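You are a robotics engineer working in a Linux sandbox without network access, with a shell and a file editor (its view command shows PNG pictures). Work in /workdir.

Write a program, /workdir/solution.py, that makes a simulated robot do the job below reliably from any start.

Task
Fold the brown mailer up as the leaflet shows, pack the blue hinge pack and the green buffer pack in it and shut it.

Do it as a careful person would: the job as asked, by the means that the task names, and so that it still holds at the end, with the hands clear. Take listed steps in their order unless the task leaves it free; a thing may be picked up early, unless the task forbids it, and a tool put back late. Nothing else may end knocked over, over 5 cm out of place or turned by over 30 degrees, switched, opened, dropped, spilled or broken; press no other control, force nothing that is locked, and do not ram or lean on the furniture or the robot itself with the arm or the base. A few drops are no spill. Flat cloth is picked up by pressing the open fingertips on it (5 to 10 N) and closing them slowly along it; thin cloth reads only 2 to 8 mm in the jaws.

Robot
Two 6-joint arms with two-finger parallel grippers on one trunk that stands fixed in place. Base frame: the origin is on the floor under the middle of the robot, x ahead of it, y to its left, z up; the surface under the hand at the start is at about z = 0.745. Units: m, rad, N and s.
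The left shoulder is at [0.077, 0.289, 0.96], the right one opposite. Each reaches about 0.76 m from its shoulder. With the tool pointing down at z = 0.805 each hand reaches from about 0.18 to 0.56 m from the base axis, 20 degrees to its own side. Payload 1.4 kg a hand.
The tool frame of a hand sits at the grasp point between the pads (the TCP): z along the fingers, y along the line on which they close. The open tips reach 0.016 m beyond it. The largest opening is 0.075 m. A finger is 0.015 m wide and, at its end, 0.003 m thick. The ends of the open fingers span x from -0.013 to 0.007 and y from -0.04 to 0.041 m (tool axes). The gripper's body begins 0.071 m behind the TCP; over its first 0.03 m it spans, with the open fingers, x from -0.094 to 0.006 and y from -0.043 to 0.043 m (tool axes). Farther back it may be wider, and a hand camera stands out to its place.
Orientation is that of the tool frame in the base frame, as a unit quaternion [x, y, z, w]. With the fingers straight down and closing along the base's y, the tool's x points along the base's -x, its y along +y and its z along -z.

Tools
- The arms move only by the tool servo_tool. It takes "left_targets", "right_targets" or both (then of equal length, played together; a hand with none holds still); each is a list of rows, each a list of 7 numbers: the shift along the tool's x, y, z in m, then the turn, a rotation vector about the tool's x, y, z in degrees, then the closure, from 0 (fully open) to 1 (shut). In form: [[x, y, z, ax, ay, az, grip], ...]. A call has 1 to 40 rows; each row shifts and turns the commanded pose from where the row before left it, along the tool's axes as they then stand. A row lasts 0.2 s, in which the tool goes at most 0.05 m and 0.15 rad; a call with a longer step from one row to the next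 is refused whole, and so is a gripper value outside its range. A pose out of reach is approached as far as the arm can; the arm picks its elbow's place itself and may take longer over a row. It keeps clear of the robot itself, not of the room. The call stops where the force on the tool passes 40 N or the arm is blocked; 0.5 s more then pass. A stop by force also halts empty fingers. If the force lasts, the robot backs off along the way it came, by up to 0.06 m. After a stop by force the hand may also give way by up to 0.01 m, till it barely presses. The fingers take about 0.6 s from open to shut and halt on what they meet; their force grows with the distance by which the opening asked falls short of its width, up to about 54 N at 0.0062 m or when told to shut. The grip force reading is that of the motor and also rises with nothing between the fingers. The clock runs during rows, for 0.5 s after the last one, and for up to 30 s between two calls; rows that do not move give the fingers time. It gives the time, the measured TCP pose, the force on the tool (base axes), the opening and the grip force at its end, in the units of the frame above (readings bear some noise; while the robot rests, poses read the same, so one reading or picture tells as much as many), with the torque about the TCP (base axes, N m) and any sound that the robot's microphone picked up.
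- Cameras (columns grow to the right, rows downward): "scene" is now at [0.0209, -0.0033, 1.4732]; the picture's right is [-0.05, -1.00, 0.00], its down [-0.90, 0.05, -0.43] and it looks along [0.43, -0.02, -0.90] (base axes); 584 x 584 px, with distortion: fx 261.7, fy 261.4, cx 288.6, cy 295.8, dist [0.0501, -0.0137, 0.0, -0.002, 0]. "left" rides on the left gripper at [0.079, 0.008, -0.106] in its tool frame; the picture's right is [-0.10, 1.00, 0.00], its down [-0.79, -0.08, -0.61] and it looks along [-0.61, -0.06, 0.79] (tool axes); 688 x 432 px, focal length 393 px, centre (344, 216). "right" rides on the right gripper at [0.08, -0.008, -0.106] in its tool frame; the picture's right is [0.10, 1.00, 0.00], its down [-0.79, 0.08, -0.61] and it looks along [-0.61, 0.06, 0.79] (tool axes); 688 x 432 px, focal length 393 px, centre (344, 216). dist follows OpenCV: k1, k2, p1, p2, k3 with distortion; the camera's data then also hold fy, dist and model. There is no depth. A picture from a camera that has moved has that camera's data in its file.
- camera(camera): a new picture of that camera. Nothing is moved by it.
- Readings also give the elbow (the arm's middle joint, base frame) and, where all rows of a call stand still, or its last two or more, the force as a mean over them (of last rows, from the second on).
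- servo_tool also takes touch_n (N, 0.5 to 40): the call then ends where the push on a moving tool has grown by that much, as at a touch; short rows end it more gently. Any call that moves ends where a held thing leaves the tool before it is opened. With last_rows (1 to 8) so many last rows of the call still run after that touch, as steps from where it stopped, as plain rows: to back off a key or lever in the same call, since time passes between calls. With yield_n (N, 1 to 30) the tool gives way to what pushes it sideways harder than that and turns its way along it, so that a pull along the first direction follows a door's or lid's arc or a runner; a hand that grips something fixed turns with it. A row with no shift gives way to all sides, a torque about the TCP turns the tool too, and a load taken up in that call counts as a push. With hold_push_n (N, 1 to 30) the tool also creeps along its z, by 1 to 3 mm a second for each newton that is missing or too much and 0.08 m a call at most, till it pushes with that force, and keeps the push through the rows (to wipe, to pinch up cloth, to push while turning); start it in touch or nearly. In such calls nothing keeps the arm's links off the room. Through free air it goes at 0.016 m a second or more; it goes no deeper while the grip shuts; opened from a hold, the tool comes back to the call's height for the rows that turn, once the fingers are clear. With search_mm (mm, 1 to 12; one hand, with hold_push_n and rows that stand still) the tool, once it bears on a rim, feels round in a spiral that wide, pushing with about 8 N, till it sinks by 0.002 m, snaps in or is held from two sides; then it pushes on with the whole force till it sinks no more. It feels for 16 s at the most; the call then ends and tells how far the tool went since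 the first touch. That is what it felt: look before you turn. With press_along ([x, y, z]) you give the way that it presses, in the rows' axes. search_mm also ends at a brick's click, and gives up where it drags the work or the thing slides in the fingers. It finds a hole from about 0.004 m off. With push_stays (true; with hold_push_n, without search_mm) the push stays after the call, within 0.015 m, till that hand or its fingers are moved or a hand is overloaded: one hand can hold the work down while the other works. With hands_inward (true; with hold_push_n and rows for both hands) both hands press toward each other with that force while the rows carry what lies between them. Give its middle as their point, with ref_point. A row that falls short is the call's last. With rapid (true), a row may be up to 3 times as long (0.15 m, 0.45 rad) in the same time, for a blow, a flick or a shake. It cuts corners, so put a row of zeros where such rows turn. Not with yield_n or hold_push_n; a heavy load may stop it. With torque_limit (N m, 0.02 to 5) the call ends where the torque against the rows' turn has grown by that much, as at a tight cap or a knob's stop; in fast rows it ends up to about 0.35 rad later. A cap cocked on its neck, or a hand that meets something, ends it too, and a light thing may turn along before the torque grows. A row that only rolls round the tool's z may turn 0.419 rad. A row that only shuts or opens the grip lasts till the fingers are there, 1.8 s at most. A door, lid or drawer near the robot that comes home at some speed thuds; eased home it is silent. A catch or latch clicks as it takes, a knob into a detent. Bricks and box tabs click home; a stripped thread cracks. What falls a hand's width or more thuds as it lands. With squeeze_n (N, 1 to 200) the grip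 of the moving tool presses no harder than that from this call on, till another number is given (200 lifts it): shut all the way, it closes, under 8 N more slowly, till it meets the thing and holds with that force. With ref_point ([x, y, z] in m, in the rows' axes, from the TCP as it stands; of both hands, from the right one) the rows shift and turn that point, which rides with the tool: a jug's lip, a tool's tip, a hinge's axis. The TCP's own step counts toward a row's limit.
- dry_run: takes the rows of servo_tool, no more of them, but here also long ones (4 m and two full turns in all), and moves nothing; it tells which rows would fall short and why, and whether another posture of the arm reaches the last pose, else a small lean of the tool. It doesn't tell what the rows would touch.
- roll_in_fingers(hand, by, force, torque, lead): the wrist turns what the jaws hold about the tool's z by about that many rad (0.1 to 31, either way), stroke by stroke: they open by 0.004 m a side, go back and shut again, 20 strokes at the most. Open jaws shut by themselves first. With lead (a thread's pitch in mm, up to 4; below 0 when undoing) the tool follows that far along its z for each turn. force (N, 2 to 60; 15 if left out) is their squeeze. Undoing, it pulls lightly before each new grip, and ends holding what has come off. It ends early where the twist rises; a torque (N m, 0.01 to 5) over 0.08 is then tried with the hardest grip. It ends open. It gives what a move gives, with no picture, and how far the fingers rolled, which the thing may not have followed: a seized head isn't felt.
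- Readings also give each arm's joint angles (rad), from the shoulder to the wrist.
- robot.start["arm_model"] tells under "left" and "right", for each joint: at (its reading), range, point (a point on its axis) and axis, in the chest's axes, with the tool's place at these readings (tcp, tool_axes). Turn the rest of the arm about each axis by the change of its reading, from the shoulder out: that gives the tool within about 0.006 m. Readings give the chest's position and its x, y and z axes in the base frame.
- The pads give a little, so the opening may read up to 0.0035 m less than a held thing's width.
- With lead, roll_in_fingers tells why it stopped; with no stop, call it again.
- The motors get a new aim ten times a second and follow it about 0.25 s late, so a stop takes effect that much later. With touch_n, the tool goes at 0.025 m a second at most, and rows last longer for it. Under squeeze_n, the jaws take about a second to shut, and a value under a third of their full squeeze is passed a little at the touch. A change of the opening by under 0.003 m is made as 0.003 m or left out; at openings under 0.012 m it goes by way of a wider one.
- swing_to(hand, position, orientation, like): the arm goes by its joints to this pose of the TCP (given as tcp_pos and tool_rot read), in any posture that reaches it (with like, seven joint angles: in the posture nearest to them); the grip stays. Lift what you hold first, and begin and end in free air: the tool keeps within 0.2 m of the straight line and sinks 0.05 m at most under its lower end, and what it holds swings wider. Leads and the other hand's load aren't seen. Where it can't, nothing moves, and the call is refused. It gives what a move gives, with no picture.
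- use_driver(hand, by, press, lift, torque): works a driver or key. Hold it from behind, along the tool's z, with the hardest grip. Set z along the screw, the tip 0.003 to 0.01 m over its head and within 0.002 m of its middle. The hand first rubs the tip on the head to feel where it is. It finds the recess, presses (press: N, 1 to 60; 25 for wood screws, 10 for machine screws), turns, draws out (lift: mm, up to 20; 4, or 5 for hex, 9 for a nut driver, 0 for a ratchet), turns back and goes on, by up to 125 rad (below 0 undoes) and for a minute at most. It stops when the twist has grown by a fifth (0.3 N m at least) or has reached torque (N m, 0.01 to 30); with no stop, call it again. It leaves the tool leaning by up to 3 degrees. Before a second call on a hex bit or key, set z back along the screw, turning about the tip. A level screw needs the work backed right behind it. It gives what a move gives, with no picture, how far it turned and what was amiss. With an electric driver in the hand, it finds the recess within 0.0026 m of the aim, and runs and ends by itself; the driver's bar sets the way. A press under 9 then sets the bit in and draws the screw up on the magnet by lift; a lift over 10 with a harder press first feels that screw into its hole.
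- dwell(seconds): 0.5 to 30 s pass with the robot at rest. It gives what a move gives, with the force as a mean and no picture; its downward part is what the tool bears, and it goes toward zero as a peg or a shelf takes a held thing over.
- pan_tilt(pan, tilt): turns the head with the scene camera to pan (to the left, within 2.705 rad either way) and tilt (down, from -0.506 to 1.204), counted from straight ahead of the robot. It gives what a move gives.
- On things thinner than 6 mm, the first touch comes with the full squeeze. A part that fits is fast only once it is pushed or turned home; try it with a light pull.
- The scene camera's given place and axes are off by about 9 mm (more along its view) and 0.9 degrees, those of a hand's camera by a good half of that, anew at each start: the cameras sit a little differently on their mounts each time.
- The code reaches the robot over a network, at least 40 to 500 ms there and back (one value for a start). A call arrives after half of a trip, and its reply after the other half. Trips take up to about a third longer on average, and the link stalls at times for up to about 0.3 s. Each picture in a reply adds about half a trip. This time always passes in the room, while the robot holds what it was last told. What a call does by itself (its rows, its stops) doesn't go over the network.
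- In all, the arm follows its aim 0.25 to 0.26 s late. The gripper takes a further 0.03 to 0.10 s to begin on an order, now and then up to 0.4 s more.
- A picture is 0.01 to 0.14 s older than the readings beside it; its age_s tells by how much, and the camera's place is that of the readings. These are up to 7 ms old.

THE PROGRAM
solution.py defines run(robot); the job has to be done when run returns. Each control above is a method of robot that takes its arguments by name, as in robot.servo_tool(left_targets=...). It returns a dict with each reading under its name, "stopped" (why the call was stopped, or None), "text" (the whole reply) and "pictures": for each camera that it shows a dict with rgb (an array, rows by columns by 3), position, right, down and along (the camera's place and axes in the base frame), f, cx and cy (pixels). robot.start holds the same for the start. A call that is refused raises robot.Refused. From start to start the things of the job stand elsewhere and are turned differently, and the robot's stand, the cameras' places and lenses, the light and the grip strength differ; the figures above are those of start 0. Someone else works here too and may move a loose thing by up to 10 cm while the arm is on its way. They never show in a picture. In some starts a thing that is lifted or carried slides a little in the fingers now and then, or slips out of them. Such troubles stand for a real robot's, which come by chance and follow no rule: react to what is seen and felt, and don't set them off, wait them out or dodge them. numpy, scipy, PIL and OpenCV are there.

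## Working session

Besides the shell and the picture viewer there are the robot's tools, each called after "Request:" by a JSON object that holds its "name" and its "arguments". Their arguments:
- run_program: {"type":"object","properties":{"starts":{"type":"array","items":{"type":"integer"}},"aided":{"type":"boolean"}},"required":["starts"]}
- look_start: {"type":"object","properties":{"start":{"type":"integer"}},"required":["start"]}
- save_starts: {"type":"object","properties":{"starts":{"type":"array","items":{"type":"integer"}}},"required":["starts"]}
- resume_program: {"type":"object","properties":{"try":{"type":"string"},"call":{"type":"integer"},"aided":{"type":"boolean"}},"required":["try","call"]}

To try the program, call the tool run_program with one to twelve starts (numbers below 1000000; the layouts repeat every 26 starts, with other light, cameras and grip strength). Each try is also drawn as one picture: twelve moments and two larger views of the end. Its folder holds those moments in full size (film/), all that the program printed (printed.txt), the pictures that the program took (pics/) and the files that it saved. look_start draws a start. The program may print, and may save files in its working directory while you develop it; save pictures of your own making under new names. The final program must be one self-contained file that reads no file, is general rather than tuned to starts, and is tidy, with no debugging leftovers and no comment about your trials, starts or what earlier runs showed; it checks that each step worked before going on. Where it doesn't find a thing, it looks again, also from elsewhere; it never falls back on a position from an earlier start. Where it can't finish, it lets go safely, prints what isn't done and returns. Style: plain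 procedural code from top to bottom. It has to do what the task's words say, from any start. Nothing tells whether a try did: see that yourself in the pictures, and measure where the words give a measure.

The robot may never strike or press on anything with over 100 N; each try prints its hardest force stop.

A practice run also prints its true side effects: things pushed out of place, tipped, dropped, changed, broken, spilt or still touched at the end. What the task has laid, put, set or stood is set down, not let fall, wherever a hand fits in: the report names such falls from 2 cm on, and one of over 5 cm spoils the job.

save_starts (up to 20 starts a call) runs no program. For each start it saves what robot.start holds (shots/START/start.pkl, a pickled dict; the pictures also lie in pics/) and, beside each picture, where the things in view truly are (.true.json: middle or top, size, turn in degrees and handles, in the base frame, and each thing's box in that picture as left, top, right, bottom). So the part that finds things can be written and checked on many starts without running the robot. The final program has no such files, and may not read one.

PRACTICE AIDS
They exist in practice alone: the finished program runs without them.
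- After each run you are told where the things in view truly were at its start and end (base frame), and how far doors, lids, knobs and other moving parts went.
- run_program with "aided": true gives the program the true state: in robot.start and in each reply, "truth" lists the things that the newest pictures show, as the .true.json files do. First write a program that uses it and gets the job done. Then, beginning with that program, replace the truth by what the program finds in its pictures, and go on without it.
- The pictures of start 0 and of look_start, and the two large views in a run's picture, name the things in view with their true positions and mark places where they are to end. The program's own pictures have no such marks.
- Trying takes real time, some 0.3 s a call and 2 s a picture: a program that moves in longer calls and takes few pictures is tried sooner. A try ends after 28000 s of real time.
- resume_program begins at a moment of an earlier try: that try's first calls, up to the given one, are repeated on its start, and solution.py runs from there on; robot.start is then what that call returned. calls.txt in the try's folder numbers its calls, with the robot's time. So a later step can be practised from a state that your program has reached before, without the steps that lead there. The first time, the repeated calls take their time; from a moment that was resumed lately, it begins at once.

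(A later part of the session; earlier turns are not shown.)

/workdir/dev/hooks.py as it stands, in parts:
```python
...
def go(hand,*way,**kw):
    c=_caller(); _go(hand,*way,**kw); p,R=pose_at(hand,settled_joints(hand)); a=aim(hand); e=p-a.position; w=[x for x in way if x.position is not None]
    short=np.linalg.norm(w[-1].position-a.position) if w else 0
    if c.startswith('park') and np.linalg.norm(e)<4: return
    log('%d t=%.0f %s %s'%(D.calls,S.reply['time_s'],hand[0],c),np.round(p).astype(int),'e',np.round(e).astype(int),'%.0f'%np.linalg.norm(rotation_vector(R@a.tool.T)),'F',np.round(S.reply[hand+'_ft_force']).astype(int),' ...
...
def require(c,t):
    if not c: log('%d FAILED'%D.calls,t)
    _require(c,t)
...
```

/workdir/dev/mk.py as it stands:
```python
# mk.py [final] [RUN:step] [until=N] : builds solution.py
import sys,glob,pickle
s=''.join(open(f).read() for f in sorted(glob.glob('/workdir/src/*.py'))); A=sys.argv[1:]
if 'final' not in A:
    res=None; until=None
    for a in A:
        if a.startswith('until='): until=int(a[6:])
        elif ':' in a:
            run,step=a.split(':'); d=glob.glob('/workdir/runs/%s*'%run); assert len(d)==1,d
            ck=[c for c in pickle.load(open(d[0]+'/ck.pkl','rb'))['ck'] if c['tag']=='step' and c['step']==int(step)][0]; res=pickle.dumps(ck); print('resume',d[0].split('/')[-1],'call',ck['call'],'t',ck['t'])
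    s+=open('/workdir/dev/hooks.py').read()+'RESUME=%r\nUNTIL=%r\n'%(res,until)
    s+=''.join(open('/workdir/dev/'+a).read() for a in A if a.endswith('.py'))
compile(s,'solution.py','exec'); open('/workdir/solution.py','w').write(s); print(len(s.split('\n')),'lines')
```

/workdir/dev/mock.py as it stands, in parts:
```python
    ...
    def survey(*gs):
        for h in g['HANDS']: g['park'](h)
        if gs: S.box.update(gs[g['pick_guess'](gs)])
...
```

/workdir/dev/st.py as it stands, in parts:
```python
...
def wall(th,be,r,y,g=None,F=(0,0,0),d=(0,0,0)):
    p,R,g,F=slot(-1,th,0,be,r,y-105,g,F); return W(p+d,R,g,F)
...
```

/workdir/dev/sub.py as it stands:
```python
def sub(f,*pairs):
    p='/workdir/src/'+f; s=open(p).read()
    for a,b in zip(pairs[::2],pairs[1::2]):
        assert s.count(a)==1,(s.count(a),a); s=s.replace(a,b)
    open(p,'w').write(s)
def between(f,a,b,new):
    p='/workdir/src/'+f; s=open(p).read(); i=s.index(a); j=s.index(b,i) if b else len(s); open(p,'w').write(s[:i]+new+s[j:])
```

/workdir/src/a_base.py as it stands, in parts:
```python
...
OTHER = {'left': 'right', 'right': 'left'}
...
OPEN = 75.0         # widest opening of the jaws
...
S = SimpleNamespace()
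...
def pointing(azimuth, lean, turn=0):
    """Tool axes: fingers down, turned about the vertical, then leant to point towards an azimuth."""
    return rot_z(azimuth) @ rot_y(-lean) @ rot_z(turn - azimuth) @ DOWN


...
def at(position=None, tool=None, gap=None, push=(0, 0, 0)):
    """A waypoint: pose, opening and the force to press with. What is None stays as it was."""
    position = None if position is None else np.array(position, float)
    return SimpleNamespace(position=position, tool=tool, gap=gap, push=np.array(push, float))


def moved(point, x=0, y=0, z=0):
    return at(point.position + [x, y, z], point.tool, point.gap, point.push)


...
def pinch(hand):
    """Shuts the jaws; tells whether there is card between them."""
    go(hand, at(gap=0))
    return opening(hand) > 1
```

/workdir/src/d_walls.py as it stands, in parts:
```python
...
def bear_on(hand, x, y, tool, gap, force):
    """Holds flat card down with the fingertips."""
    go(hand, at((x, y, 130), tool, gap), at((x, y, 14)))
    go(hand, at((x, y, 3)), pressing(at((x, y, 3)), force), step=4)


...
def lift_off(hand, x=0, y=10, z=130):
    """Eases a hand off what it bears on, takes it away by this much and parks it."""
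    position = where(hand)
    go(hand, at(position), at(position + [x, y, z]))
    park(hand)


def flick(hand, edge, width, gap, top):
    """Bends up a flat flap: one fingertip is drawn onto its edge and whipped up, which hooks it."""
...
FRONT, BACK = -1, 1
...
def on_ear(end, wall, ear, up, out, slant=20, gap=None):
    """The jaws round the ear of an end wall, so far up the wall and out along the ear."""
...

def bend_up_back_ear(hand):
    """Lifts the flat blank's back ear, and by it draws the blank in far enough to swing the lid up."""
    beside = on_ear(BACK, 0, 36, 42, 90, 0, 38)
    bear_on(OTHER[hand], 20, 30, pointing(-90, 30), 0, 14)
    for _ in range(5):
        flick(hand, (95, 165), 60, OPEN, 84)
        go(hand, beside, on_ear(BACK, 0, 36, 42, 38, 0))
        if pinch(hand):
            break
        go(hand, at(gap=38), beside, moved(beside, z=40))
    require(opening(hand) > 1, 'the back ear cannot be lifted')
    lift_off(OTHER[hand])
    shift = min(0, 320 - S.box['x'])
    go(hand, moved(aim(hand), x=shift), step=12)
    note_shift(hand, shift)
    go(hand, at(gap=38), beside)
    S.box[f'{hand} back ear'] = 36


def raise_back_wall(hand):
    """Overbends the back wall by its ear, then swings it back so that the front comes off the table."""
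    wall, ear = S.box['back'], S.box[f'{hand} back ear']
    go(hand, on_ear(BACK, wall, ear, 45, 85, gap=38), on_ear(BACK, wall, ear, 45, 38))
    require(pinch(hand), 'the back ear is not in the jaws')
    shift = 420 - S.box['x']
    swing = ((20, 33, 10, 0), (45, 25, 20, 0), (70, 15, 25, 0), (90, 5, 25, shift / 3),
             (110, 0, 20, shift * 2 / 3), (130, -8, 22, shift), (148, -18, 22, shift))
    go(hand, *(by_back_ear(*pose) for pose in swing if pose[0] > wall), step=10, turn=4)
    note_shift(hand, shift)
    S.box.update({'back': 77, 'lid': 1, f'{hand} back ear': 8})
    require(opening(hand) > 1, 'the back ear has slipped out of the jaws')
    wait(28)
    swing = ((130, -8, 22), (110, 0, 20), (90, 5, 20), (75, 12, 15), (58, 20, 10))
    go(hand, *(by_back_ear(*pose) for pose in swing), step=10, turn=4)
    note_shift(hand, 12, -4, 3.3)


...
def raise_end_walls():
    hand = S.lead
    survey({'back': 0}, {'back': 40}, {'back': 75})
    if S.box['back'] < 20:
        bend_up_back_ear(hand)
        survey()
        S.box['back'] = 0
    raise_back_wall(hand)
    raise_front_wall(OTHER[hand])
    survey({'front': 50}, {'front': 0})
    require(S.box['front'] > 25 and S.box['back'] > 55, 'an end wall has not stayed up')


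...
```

```bash
cd /workdir; python3 - <<'E'
import sys; sys.path.insert(0,'dev')
from sub import *
between('d_walls.py',"def bend_up_back_ear(","def raise_back_wall(",'''def draw_in_blank(hand):
    """Slides the flat blank under the fingertips to where the hands reach all round it."""
    for _ in range(3):
        x, y = min(S.box['x'], 320), np.clip(S.box['y'], -110, 110)
        if np.hypot(x - S.box['x'], y - S.box['y']) < 14:
            return
        tool = pointing(0, 28)
        bear_on(hand, 45, 0, tool, 60, 4)
        S.box.update(x=x, y=y)
        go(hand, at((45, 0, 3), tool, push=(-2, 0, -4)), step=8)
        lift_off(hand)
        survey()
    raise RuntimeError('the blank has not come along')


def bend_up_back_ear(hand):
    """Gets the flat blank's back ear off the table, as a handle for the back wall."""
    beside = on_ear(BACK, 0, 36, 42, 90, 0, 38)
    bear_on(OTHER[hand], 20, 30, pointing(-90, 30), 0, 14)
    for _ in range(5):
        flick(hand, (95, 165), 60, OPEN, 84)
        go(hand, beside, on_ear(BACK, 0, 36, 42, 38, 0))
        lifted = pinch(hand)
        go(hand, at(gap=38), beside, moved(beside, z=40))
        if lifted:
            break
    require(lifted, 'the back ear cannot be lifted')
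    lift_off(OTHER[hand])
    S.box[f'{hand} back ear'] = 36


''')
sub('d_walls.py',"""        bend_up_back_ear(hand)
        survey()
        S.box['back'] = 0
""","""        S.box['back'] = 0
        draw_in_blank(OTHER[hand])
        bend_up_back_ear(hand)
        survey()
        S.box['back'] = 0
""")
E
python3 dev/mk.py 073_start50:1 until=3
```

```text
resume 073_start50 call 53 t 103.1
1684 lines
```

```bash
cd /workdir; ls; ls runs | tail -5; wc -l src/*.py; cat src/d_walls.py
```

```text
dev
pics
runs
shots
solution.py
src
start0
073_start33
073_start35
073_start39
073_start46
073_start50
  383 src/a_base.py
  372 src/b_see.py
   63 src/c_packs_see.py
  407 src/d_walls.py
  142 src/e_packs.py
  215 src/f_lid.py
 1582 total

# ------------------------------------------------------------------------------ holding and lifting

def bear_on(hand, x, y, tool, gap, force):
    """Holds flat card down with the fingertips."""
    go(hand, at((x, y, 130), tool, gap), at((x, y, 14)))
    go(hand, at((x, y, 3)), pressing(at((x, y, 3)), force), step=4)


def brace(hand):
    bear_on(hand, 0, 42, pointing(-90, 30, -90), 52.5, 14)


def lift_off(hand, x=0, y=10, z=130):
    """Eases a hand off what it bears on, takes it away by this much and parks it."""
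    position = where(hand)
    go(hand, at(position), at(position + [x, y, z]))
    park(hand)


def flick(hand, edge, width, gap, top):
    """Bends up a flat flap: one fingertip is drawn onto its edge and whipped up, which hooks it."""
    tool = pointing(-90, 20)

    def fingertip(inward, z):
        return at(vec(edge[0], edge[1] - inward, z) - tool[:, 1] * gap / 2, tool, gap)

    def on_arc(angle):
        return fingertip(width - (width - 11) * cos(angle), 2 + (width - 11) * sin(angle))

    for _ in range(3):
        go(hand, fingertip(-4, max(50, where(hand)[2] - 40)), fingertip(-4, 12))
        go(hand, fingertip(-4, 1), pressing(fingertip(-4, 1), 2.5), step=4)
        table = min(8, where(hand)[2] - fingertip(0, 0).position[2])
        go(hand, pressing(fingertip(-2, table), 2), pressing(fingertip(25, table), 1.5), step=4)
        wait(1)
        go(hand, fingertip(width - (width - 25) * cos(45), table + width * sin(45)), step=100, rapid=True)
        wait(0.5)
        if where(hand)[1] - aim(hand).position[1] > 6.5:
            break
        go(hand, fingertip(-15, 45), fingertip(-15, 70))
    go(hand, on_arc(55), on_arc(65), on_arc(top), step=10)
    wait(2)
    go(hand, on_arc(60), on_arc(45), fingertip(-15, 55), fingertip(-25, 75))


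# ------------------------------------------------------------------------- the front and back walls

FRONT, BACK = -1, 1

# Corners of the hand camera and of the gripper's body, in the tool's axes.
BULK = np.array([(96, y, z) for y in (-20, 20) for z in (-116, -146)]
                + [(x, y, -83) for x in (6, -94) for y in (-45, 45)])


def on_ear(end, wall, ear, up, out, slant=20, gap=None):
    """The jaws round the ear of an end wall, so far up the wall and out along the ear."""
    upward = vec(end * cos(wall), 0, sin(wall))
    outward = vec(-end * sin(wall) * sin(ear), cos(ear), cos(wall) * sin(ear))
    z, x = -outward * cos(slant) - upward * sin(slant), outward * sin(slant) - upward * cos(slant)
    position = vec(end * 66.5, 105, 1.5) + upward * up + outward * out
    return at(position, np.column_stack([x, np.cross(z, x), z]), gap)


def by_back_ear(wall, ear, clearance, x=0):
    """The back wall held by its ear, with the mailer lifted as far as the gripper's bulk needs."""
    point = on_ear(BACK, wall, ear, 45, 38)
    return moved(point, x=x, z=max(0, clearance - (BULK @ point.tool.T + point.position)[:, 2].min()))


def on_front_wall(angle, up, gap=None):
    return on_ear(FRONT, angle, 0, up, -135, 90, gap)


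def draw_in_blank(hand):
    """Slides the flat blank under the fingertips to where the hands reach all round it."""
    for _ in range(3):
        x, y = min(S.box['x'], 320), np.clip(S.box['y'], -110, 110)
        if np.hypot(x - S.box['x'], y - S.box['y']) < 14:
            return
        tool = pointing(0, 28)
        bear_on(hand, 45, 0, tool, 60, 4)
        S.box.update(x=x, y=y)
        go(hand, at((45, 0, 3), tool, push=(-2, 0, -4)), step=8)
        lift_off(hand)
        survey()
    raise RuntimeError('the blank has not come along')


def bend_up_back_ear(hand):
    """Gets the flat blank's back ear off the table, as a handle for the back wall."""
    beside = on_ear(BACK, 0, 36, 42, 90, 0, 38)
    bear_on(OTHER[hand], 20, 30, pointing(-90, 30), 0, 14)
    for _ in range(5):
        flick(hand, (95, 165), 60, OPEN, 84)
        go(hand, beside, on_ear(BACK, 0, 36, 42, 38, 0))
        lifted = pinch(hand)
        go(hand, at(gap=38), beside, moved(beside, z=40))
        if lifted:
            break
    require(lifted, 'the back ear cannot be lifted')
    lift_off(OTHER[hand])
    S.box[f'{hand} back ear'] = 36


def raise_back_wall(hand):
    """Overbends the back wall by its ear, then swings it back so that the front comes off the table."""
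    wall, ear = S.box['back'], S.box[f'{hand} back ear']
    go(hand, on_ear(BACK, wall, ear, 45, 85, gap=38), on_ear(BACK, wall, ear, 45, 38))
    require(pinch(hand), 'the back ear is not in the jaws')
    shift = 420 - S.box['x']
    swing = ((20, 33, 10, 0), (45, 25, 20, 0), (70, 15, 25, 0), (90, 5, 25, shift / 3),
             (110, 0, 20, shift * 2 / 3), (130, -8, 22, shift), (148, -18, 22, shift))
    go(hand, *(by_back_ear(*pose) for pose in swing if pose[0] > wall), step=10, turn=4)
    note_shift(hand, shift)
    S.box.update({'back': 77, 'lid': 1, f'{hand} back ear': 8})
    require(opening(hand) > 1, 'the back ear has slipped out of the jaws')
    wait(28)
    swing = ((130, -8, 22), (110, 0, 20), (90, 5, 20), (75, 12, 15), (58, 20, 10))
    go(hand, *(by_back_ear(*pose) for pose in swing), step=10, turn=4)
    note_shift(hand, 12, -4, 3.3)


def raise_front_wall(hand):
    """Takes the front wall while the other hand keeps it off the table, and folds it up."""
    other = OTHER[hand]
    around = on_front_wall(47, 34, OPEN)
    go(hand, moved(around, x=-45, z=110))
    for _ in range(3):
        go(hand, moved(around, x=-45, z=12))
        go(hand, moved(around, z=8), step=8)
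        if pinch(hand):
            break
        go(hand, at(gap=OPEN), moved(around, x=-45, z=12))
        go(other, moved(aim(other), z=5), step=4)
    require(opening(hand) < 10, 'the front wall is not in the jaws')
    go(other, by_back_ear(74, 16, 6), step=10, turn=3)
    held = aim(other)
    go(other, at(gap=22))
    go(other, at(held.position - 70 * held.tool[:, 2] + [0, 0, 10]))
    park(other)
    shift = vec(408 - S.box['x'], SIDE[hand] * (np.clip(S.box['y'], -130, 130) - S.box['y']), 0)
    turn, way = -S.box['yaw'] * SIDE[hand], []
    for angle, share in ((60, 0), (75, 0.3), (90, 0.7), (105, 1)):
        point, turned = on_front_wall(angle, 30), rot_z(share * turn)
        way.append(at(turned @ point.position + share * shift + [0, 0, 2], turned @ point.tool))
    go(hand, *way, step=10, turn=4)
    note_shift(hand, *shift[:2], turn)
    go(hand, on_front_wall(85, 30), on_front_wall(58, 30), step=10, turn=4)
    go(hand, at(gap=22))
    go(hand, on_front_wall(58, 120))


def raise_end_walls():
    hand = S.lead
    survey({'back': 0}, {'back': 40}, {'back': 75})
    if S.box['back'] < 20:
        S.box['back'] = 0
        draw_in_blank(OTHER[hand])
        bend_up_back_ear(hand)
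        survey()
        S.box['back'] = 0
    raise_back_wall(hand)
    raise_front_wall(OTHER[hand])
    survey({'front': 50}, {'front': 0})
    require(S.box['front'] > 25 and S.box['back'] > 55, 'an end wall has not stayed up')


def crease_front_wall():
    """Pushes the front wall far over, so that it stays nearly upright."""
    hand, tool = OTHER[S.lead], pointing(0, 20, -90)

    def behind_wall(angle, up=50, force=0):
        return at((-66.5 - up * cos(angle) - 4.5 * sin(angle), -40, 1.5 + up * sin(angle) - 4.5 * cos(angle)),
                  tool, 0, vec(sin(angle), 0, cos(angle)) * force)

    survey()
    bear_on(OTHER[hand], 0, 205, pointing(-90, 30), 0, 22)
    go(hand, at((-135, -40, 100), tool, 0), at((-130, -40, 45)))
    swing = (30, 45, 60, 80, 100, 120, 135, 146)
    go(hand, *(behind_wall(angle, force=angle / 45) for angle in swing), step=10)
    wait(10)
    go(hand, behind_wall(130), behind_wall(110, 55), behind_wall(80, 60), at((-100, -40, 120)))
    park(hand)
    lift_off(OTHER[hand])
    survey({'front': 79}, {'front': 50})
    require(S.box['front'] > 65, 'the front wall has not stayed up')


# ---------------------------------------------------------------------------------------- the ears

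def behind_ear(end, wall, ear, up, out, tool=None):
    """The shut fingertips against the outer face of an ear."""
    share = np.interp(ear, (50, 110), (0, 1))
    if tool is None and end == FRONT:
        tool = pointing(-85 + 10 * share, 50, -20 - 25 * share)
    elif tool is None:
        tool = pointing(-90 + 30 * share, 50, 45 * share)
    outside = vec(end * sin(wall) * cos(ear), sin(ear), -cos(wall) * cos(ear))
    return at(on_ear(end, wall, ear, up, out).position + 4.5 * outside, tool, 0)


def push_in_ear(hand, end, wall):
    """Folds an ear in, pushing low on it so that its wall is not bent."""
    start = behind_ear(end, wall, -15, 18, 56)
    go(hand, moved(start, y=70, z=90), moved(start, y=35, z=10), start)
    swing = ((0, 18, 50), (20, 18, 47), (40, 20, 45), (60, 22, 45),
             (80, 23, 45), (100, 23, 45), (120, 23, 45), (135, 23, 45))
    go(hand, *(behind_ear(end, wall, *pose) for pose in swing), step=12)
    wait(3)
    back = [behind_ear(end, wall, ear, 23, 45) for ear in (120, 95, 65)]
    go(hand, *back, moved(back[-1], y=50, z=40), step=15)
    go(hand, moved(aim(hand), y=20, z=60))


def overbend_ear(hand, end):
    """Folds an ear further in, once its wall is held upright by the other side."""
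    tool = pointing(-90, 30, -95) if end == FRONT else pointing(-42, 40, -90)
    swing = [behind_ear(end, 88, ear, 40, 46, tool) for ear in (35, 55, 75, 95, 115, 135, 158)]
    go(hand, moved(swing[0], y=20, z=70), swing[0])
    go(hand, *swing[1:], step=12)
    wait(8)
    go(hand, *swing[5:1:-1], moved(swing[2], y=25, z=70), step=15)


def fold_ears(hand):
    survey()
    brace(OTHER[hand])
    push_in_ear(hand, FRONT, 78)
    push_in_ear(hand, BACK, S.box['back'])
    park(hand)
    lift_off(OTHER[hand])
    S.box[f'{hand} front ear'] = 70
    survey({f'{hand} back ear': 72}, {f'{hand} back ear': 10})
    require(S.box['back'] > 60, 'the back wall has fallen')
    require(S.box[f'{hand} back ear'] > 50, f'the {hand} back ear has not stayed in')


# ----------------------------------------------------------------------------------- the side walls

def across(y, z, lean, gap, pitch=28, x=-14):
    """The jaws closing across a side wall, leant outwards and pitched to keep clear of the lid."""
    return at((x, y, z), rot_x(-lean) @ pointing(0, pitch), gap)


def spanning(inner, outer):
    """The jaws with their two fingertips at these (y, z)."""
    (y, z), span = (vec(*inner) + outer) / 2, vec(*outer) - inner
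    return across(y, z, -np.degrees(np.arctan2(span[1], span[0])), np.linalg.norm(span))


def outer_tip_at(y, z, lean, gap):
    return across(y - gap / 2 * cos(lean), z + gap / 2 * sin(lean), lean, gap, pitch=25)


def inner_tip_at(y, z, lean, gap):
    return across(y + gap / 2 * cos(lean), z - gap / 2 * sin(lean), lean, gap)


def on_strip(outer, bend, along, under=0):
    """The (y, z) of a point on the side strip, so far beyond the top of its outer wall."""
    return (108 + 68 * cos(outer) + along * cos(outer + bend) + under * sin(outer + bend),
            1.5 + 68 * sin(outer) + along * sin(outer + bend) - under * cos(outer + bend))


def by_strip(outer, bend, along=42, gap=0):
    return across(*on_strip(outer, bend, along), 90 - outer - bend, gap, pitch=25)


def on_inner_wall(drop, along):
    """The (y, z) of a point on the inner wall as it turns down from the top of the outer one."""
    return 101 - along * cos(drop) - 1.5 * sin(drop), 69.5 - along * sin(drop) + 1.5 * cos(drop)


def lift_strip(hand):
    """Gets a side strip off the table and creases it, so that it stays raised."""
    for _ in range(6):
        flick(hand, (0, 248), 72, 30, 75)
        go(hand, outer_tip_at(275, 50, 45, 60), outer_tip_at(266, 4, 55, 60), outer_tip_at(222, 4, 55, 60),
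           step=12)
        if pinch(hand):
            break
        go(hand, at(gap=52), outer_tip_at(275, 50, 45, 60))
    require(opening(hand) > 1, f'the {hand} side strip cannot be lifted')
    swing = ((15, 28), (30, 20), (45, 15), (60, 12), (80, 10))
    go(hand, *(by_strip(*pose) for pose in swing), step=12, turn=4)
    wait(5)
    go(hand, by_strip(60, 12), by_strip(40, 12), step=12, turn=4)
    go(hand, at(gap=30))
    go(hand, by_strip(40, 10, 95, 30), inner_tip_at(270, 90, 48, 0))


def stand_up_strip(hand):
    """Pushes the strip up from below till one finger is behind the outer wall and one over the rest."""
    go(hand, inner_tip_at(270, 50, 52, 0), inner_tip_at(262, 18, 52, 0), inner_tip_at(235, 25, 54, 0),
       inner_tip_at(*on_strip(20, 15, 37, 3), 56, 0))
    go(hand, inner_tip_at(*on_strip(40, 20, 37, 3), 58, 20), inner_tip_at(*on_strip(60, 22, 37, 3), 60, 45),
       inner_tip_at(*on_strip(80, 25, 37, 3), 62, 62), spanning((86, 99), (116, 45)),
       spanning((71, 83), (111, 42)), step=10, turn=4)


def crease_strip(hand):
    go(hand, spanning((67, 72), (111, 39)), spanning((66, 62), (111, 36)), spanning((68, 52), (111, 32)),
       step=10, turn=4)
    wait(10)


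def roll_in_strip(hand):
    """Rolls the inner wall down over the ears, then pinches the double wall and slides it into its slots."""
    roll = ((32, 50, 111, 25), (45, 56, 111, 18), (60, 56, 111, 15), (72, 56, 111, 14), (80, 56, 109.5, 12))
    go(hand, *(spanning(on_inner_wall(drop, along), outer) for drop, along, *outer in roll),
       across(103, 14, 0, 10), step=8, turn=3)
    S.heard = ''
    for _ in range(3):
        go(hand, at(gap=0), squeeze_n=200)
        wait(1)
        go(hand, across(104.5, 28, 0, 0), step=4, turn=2)
        go(hand, at(gap=0), squeeze_n=18)
        go(hand, *(pressing(across(104.5, 22 - force / 3, 0, 0), force) for force in (8, 16, 20)), step=4)
        wait(2)
        go(hand, at(where(hand)), step=4)
        if 'click' in S.heard:
            break
        go(hand, at(gap=16), across(104.5, 24, 0, 16), step=4)
    go(hand, at(gap=24), squeeze_n=200)
    lift_off(hand, -10, 0, 100)


def clamp_ears(hand):
    """Holds the mailer down and its end walls upright by the ears of the side that is still open."""
    go(hand, at((0, 200, 170), pointing(-90, 20, 45), OPEN), at((0, 92, 100), pointing(-90, 50, 90)))
    go(hand, at((0, 92, 76)), pressing(at((0, 92, 73)), 5), step=4)
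    go(hand, pressing(at((0, 92, 72)), 12), pressing(at((0, 92, 68), gap=24), 20), step=0.7)


def unclamp_ears(hand):
    position = where(hand)
    go(hand, at(position), at(position + [0, 10, 40]), at((0, 200, 170), pointing(-90, 20, 45)))
    park(hand)


def grip_side_wall(hand, force=0, x=-14):
    """Holds the tray by a finished side wall, bearing down with a force."""
    go(hand, across(104.5, 130, 0, 30, x=x), across(104.5, 45, 0, 30, x=x))
    require(pinch(hand), f'the {hand} side wall is not in the jaws')
    go(hand, pressing(aim(hand), force), step=4)


def free_side_wall(hand):
    go(hand, at(where(hand)))
    go(hand, at(gap=30))
    lift_off(hand, -20, 0, 100)


def survey_side(hand):
    """Looks at a side strip; tells whether it is locked in."""
    names = [f'{hand} {part}' for part in ('outer', 'top', 'inner')]
    stages = ((90, 90, 90), (70, 60, 70), (50, 45, 60), (35, 10, 10), (1, 1, 1))
    survey(*(dict(zip(names, angles)) for angles in stages))
    return S.box[names[0]] > 82


def fold_side_wall(order):
    """Rolls the first or the second side strip up over its ears and locks it into the floor."""
    hand = S.lead if order == 'first' else OTHER[S.lead]
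    other = OTHER[hand]
    if not survey_side(hand):
        flat = S.box[f'{hand} outer'] < 20
        if order == 'first':
            brace(other)
        else:
            grip_side_wall(other, 14)
        if flat and order == 'second':
            overbend_ear(hand, FRONT)
            overbend_ear(hand, BACK)
        if flat:
            lift_strip(hand)
        stand_up_strip(hand)
        if order == 'first':
            lift_off(other)
            clamp_ears(other)
        crease_strip(hand)
        if order == 'first':
            unclamp_ears(other)
        roll_in_strip(hand)
        if order == 'second':
            free_side_wall(other)
        S.box.update({'front': 88, 'back': 88, f'{hand} front ear': 90, f'{hand} back ear': 90})
        require(survey_side(hand), f'the {hand} side wall has not locked')
    go(hand, at((0, 103, 130), pointing(0, 22, -90), 0), at((0, 103, 85)))
    go(hand, at((0, 103, 73)), pressing(at((0, 103, 72)), 22), step=4)
    wait(2)
    go(hand, at((0, 103, 72)), at((0, 103, 130)))
    require(survey_side(hand), f'the {hand} side wall has not locked')


def centre_mailer():
    """Slides the tray by a side wall to where both hands reach all round it."""
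    hand = S.lead
    survey()
    grip_side_wall(hand)
    S.box.update(x=420, y=0, yaw=0)
    go(hand, across(104.5, 45, 0, 0), step=12, turn=3)
    free_side_wall(hand)
    survey()
    miss = np.hypot(S.box['x'] - 420, S.box['y'])
    require(miss < 20 and abs(S.box['yaw']) < 8, 'the tray has not come along')
```

Request:
{"name": "resume_program", "arguments": {"try": "073_start50", "call": 53, "aided": true}}

```text
start 50: the program crashed; ended at 107 s after 0 calls; force stops 0; side effects: none; picture: runs/074_start50/film.png
truly, at the start (base frame, m): brown mailer middle [0.375, 0.125, 0.746], turned -90.0 degrees; blue hinge pack middle [0.383, 0.48, 0.755], turned -74.0 degrees; brown mailer inside top [0.379, 0.125, 0.748], turned -90.0 degrees; green buffer pack middle [0.447, -0.239, 0.754], turned -84.0 degrees; brown mailer left inner wall middle [0.375, 0.342, 0.746], turned to 0.0 degrees (shut 90.0, open 0.0); brown mailer left wall top middle [0.375, 0.305, 0.746], turned to 0.0 degrees (shut 90.0, open 0.0); brown mailer left outer wall middle [0.375, 0.267, 0.746], turned to 0.0 degrees (shut 90.0, open 0.0); brown mailer left front ear middle [0.276, 0.26, 0.746], turned to -0.0 degrees (shut 90.0, open 0.0); brown mailer left back ear middle [0.474, 0.26, 0.746], turned to 0.0 degrees (shut 90.0, open 0.0); brown mailer front wall middle [0.275, 0.125, 0.746], turned to 0.0 degrees (shut 90.0, open 0.0); brown mailer back wall middle [0.476, 0.125, 0.746], turned to -0.0 degrees (shut 90.0, open 0.0); brown mailer left lid wing middle [0.576, 0.248, 0.746], turned to 0.0 degrees (shut 90.0, open 0.0); brown mailer lid middle [0.574, 0.125, 0.746], turned to 0.0 degrees (shut 90.0, open 0.0); brown mailer right inner wall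 middle [0.375, -0.092, 0.746], turned to 0.0 degrees (shut 90.0, open 0.0); brown mailer right front ear middle [0.276, -0.01, 0.746], turned to -0.0 degrees (shut 90.0, open 0.0); brown mailer right wall top middle [0.375, -0.055, 0.746], turned to 0.0 degrees (shut 90.0, open 0.0)
truly, at the end (base frame, m): brown mailer middle [0.375, 0.125, 0.746], turned -90.0 degrees; blue hinge pack middle [0.383, 0.48, 0.755], turned -74.0 degrees; brown mailer inside top [0.379, 0.125, 0.748], turned -90.0 degrees; green buffer pack middle [0.447, -0.239, 0.754], turned -84.0 degrees; brown mailer left inner wall middle [0.375, 0.342, 0.746], turned to 0.0 degrees (shut 90.0, open 0.0); brown mailer left wall top middle [0.375, 0.305, 0.746], turned to 0.0 degrees (shut 90.0, open 0.0); brown mailer left front ear middle [0.276, 0.26, 0.746], turned to -0.0 degrees (shut 90.0, open 0.0); brown mailer left outer wall middle [0.375, 0.267, 0.746], turned to 0.0 degrees (shut 90.0, open 0.0); brown mailer left back ear middle [0.474, 0.26, 0.746], turned to 0.0 degrees (shut 90.0, open 0.0); brown mailer front wall middle [0.275, 0.125, 0.746], turned to 0.0 degrees (shut 90.0, open 0.0); brown mailer left lid wing middle [0.576, 0.248, 0.746], turned to 0.0 degrees (shut 90.0, open 0.0); brown mailer back wall middle [0.476, 0.125, 0.746], turned to -0.0 degrees (shut 90.0, open 0.0); brown mailer right inner wall middle [0.375, -0.092, 0.746], turned to 0.0 degrees (shut 90.0, open 0.0); brown mailer right wall top middle [0.375, -0.055, 0.746], turned to 0.0 degrees (shut 90.0, open 0.0); brown mailer lid middle [0.574, 0.125, 0.746], turned to 0.0 degrees (shut 90.0, open 0.0); brown mailer right front ear middle [0.276, -0.01, 0.746], turned to -0.0 degrees (shut 90.0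, open 0.0)
truly, parts that move: brown mailer left inner wall turns from 90 (shut) to 0 (open) degrees: 0 at the start, 0 to 0 on the way, 0 at the end; brown mailer left wall top turns from 90 (shut) to 0 (open) degrees: 0 at the start, 0 to 0 on the way, 0 at the end; brown mailer left outer wall turns from 90 (shut) to 0 (open) degrees: 0 at the start, 0 to 0 on the way, 0 at the end; brown mailer left front ear turns from 90 (shut) to 0 (open) degrees: -0 at the start, -0 to -0 on the way, -0 at the end; brown mailer left back ear turns from 90 (shut) to 0 (open) degrees: 0 at the start, 0 to 0 on the way, 0 at the end; brown mailer front wall turns from 90 (shut) to 0 (open) degrees: 0 at the start, 0 to 0 on the way, 0 at the end; brown mailer back wall turns from 90 (shut) to 0 (open) degrees: -0 at the start, -0 to -0 on the way, -0 at the end; brown mailer left lid wing turns from 90 (shut) to 0 (open) degrees: 0 at the start, 0 to 0 on the way, 0 at the end
Traceback (most recent call last):
  File "solution.py", line 1671, in run
    try: _run(Proxy(robot)); log('== END t=%.0f'%S.reply['time_s'],_state(True))
         ~~~~^^^^^^^^^^^^^^
  File "solution.py", line 1577, in run
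    set_up(robot)
    ~~~~~~^^^^^^^
  File "solution.py", line 1666, in set_up
    ck=pickle.loads(RESUME); assert abs(ck['t']-robot.start['time_s'])<1.5,(ck['t'],robot.start['time_s'])
                                    ^^^^^^^^^^^^^^^^^^^^^^^^^^^^^^^^^^^^^^
AssertionError: (103.1, 107.1)

During handling of the above exception, another exception occurred:

Traceback (most recent call last):
  File "solution.py", line 1673, in run
    finally: checkpoint('end')
             ~~~~~~~~~~^^^^^^^
  File "solution.py", line 1656, in checkpoint
    D.ck.append(dict(tag=tag,call=D.calls,t=S.reply['time_s'],step=D.step,state=pickle.dumps(({k:v for k,v in vars(S).items() if k not in ('robot','reply')},{k:getattr(D,k) for k in ('ang','true0','blank','raw','things')}))))
                                            ^^^^^^^
AttributeError: 'types.SimpleNamespace' object has no attribute 'reply'
```

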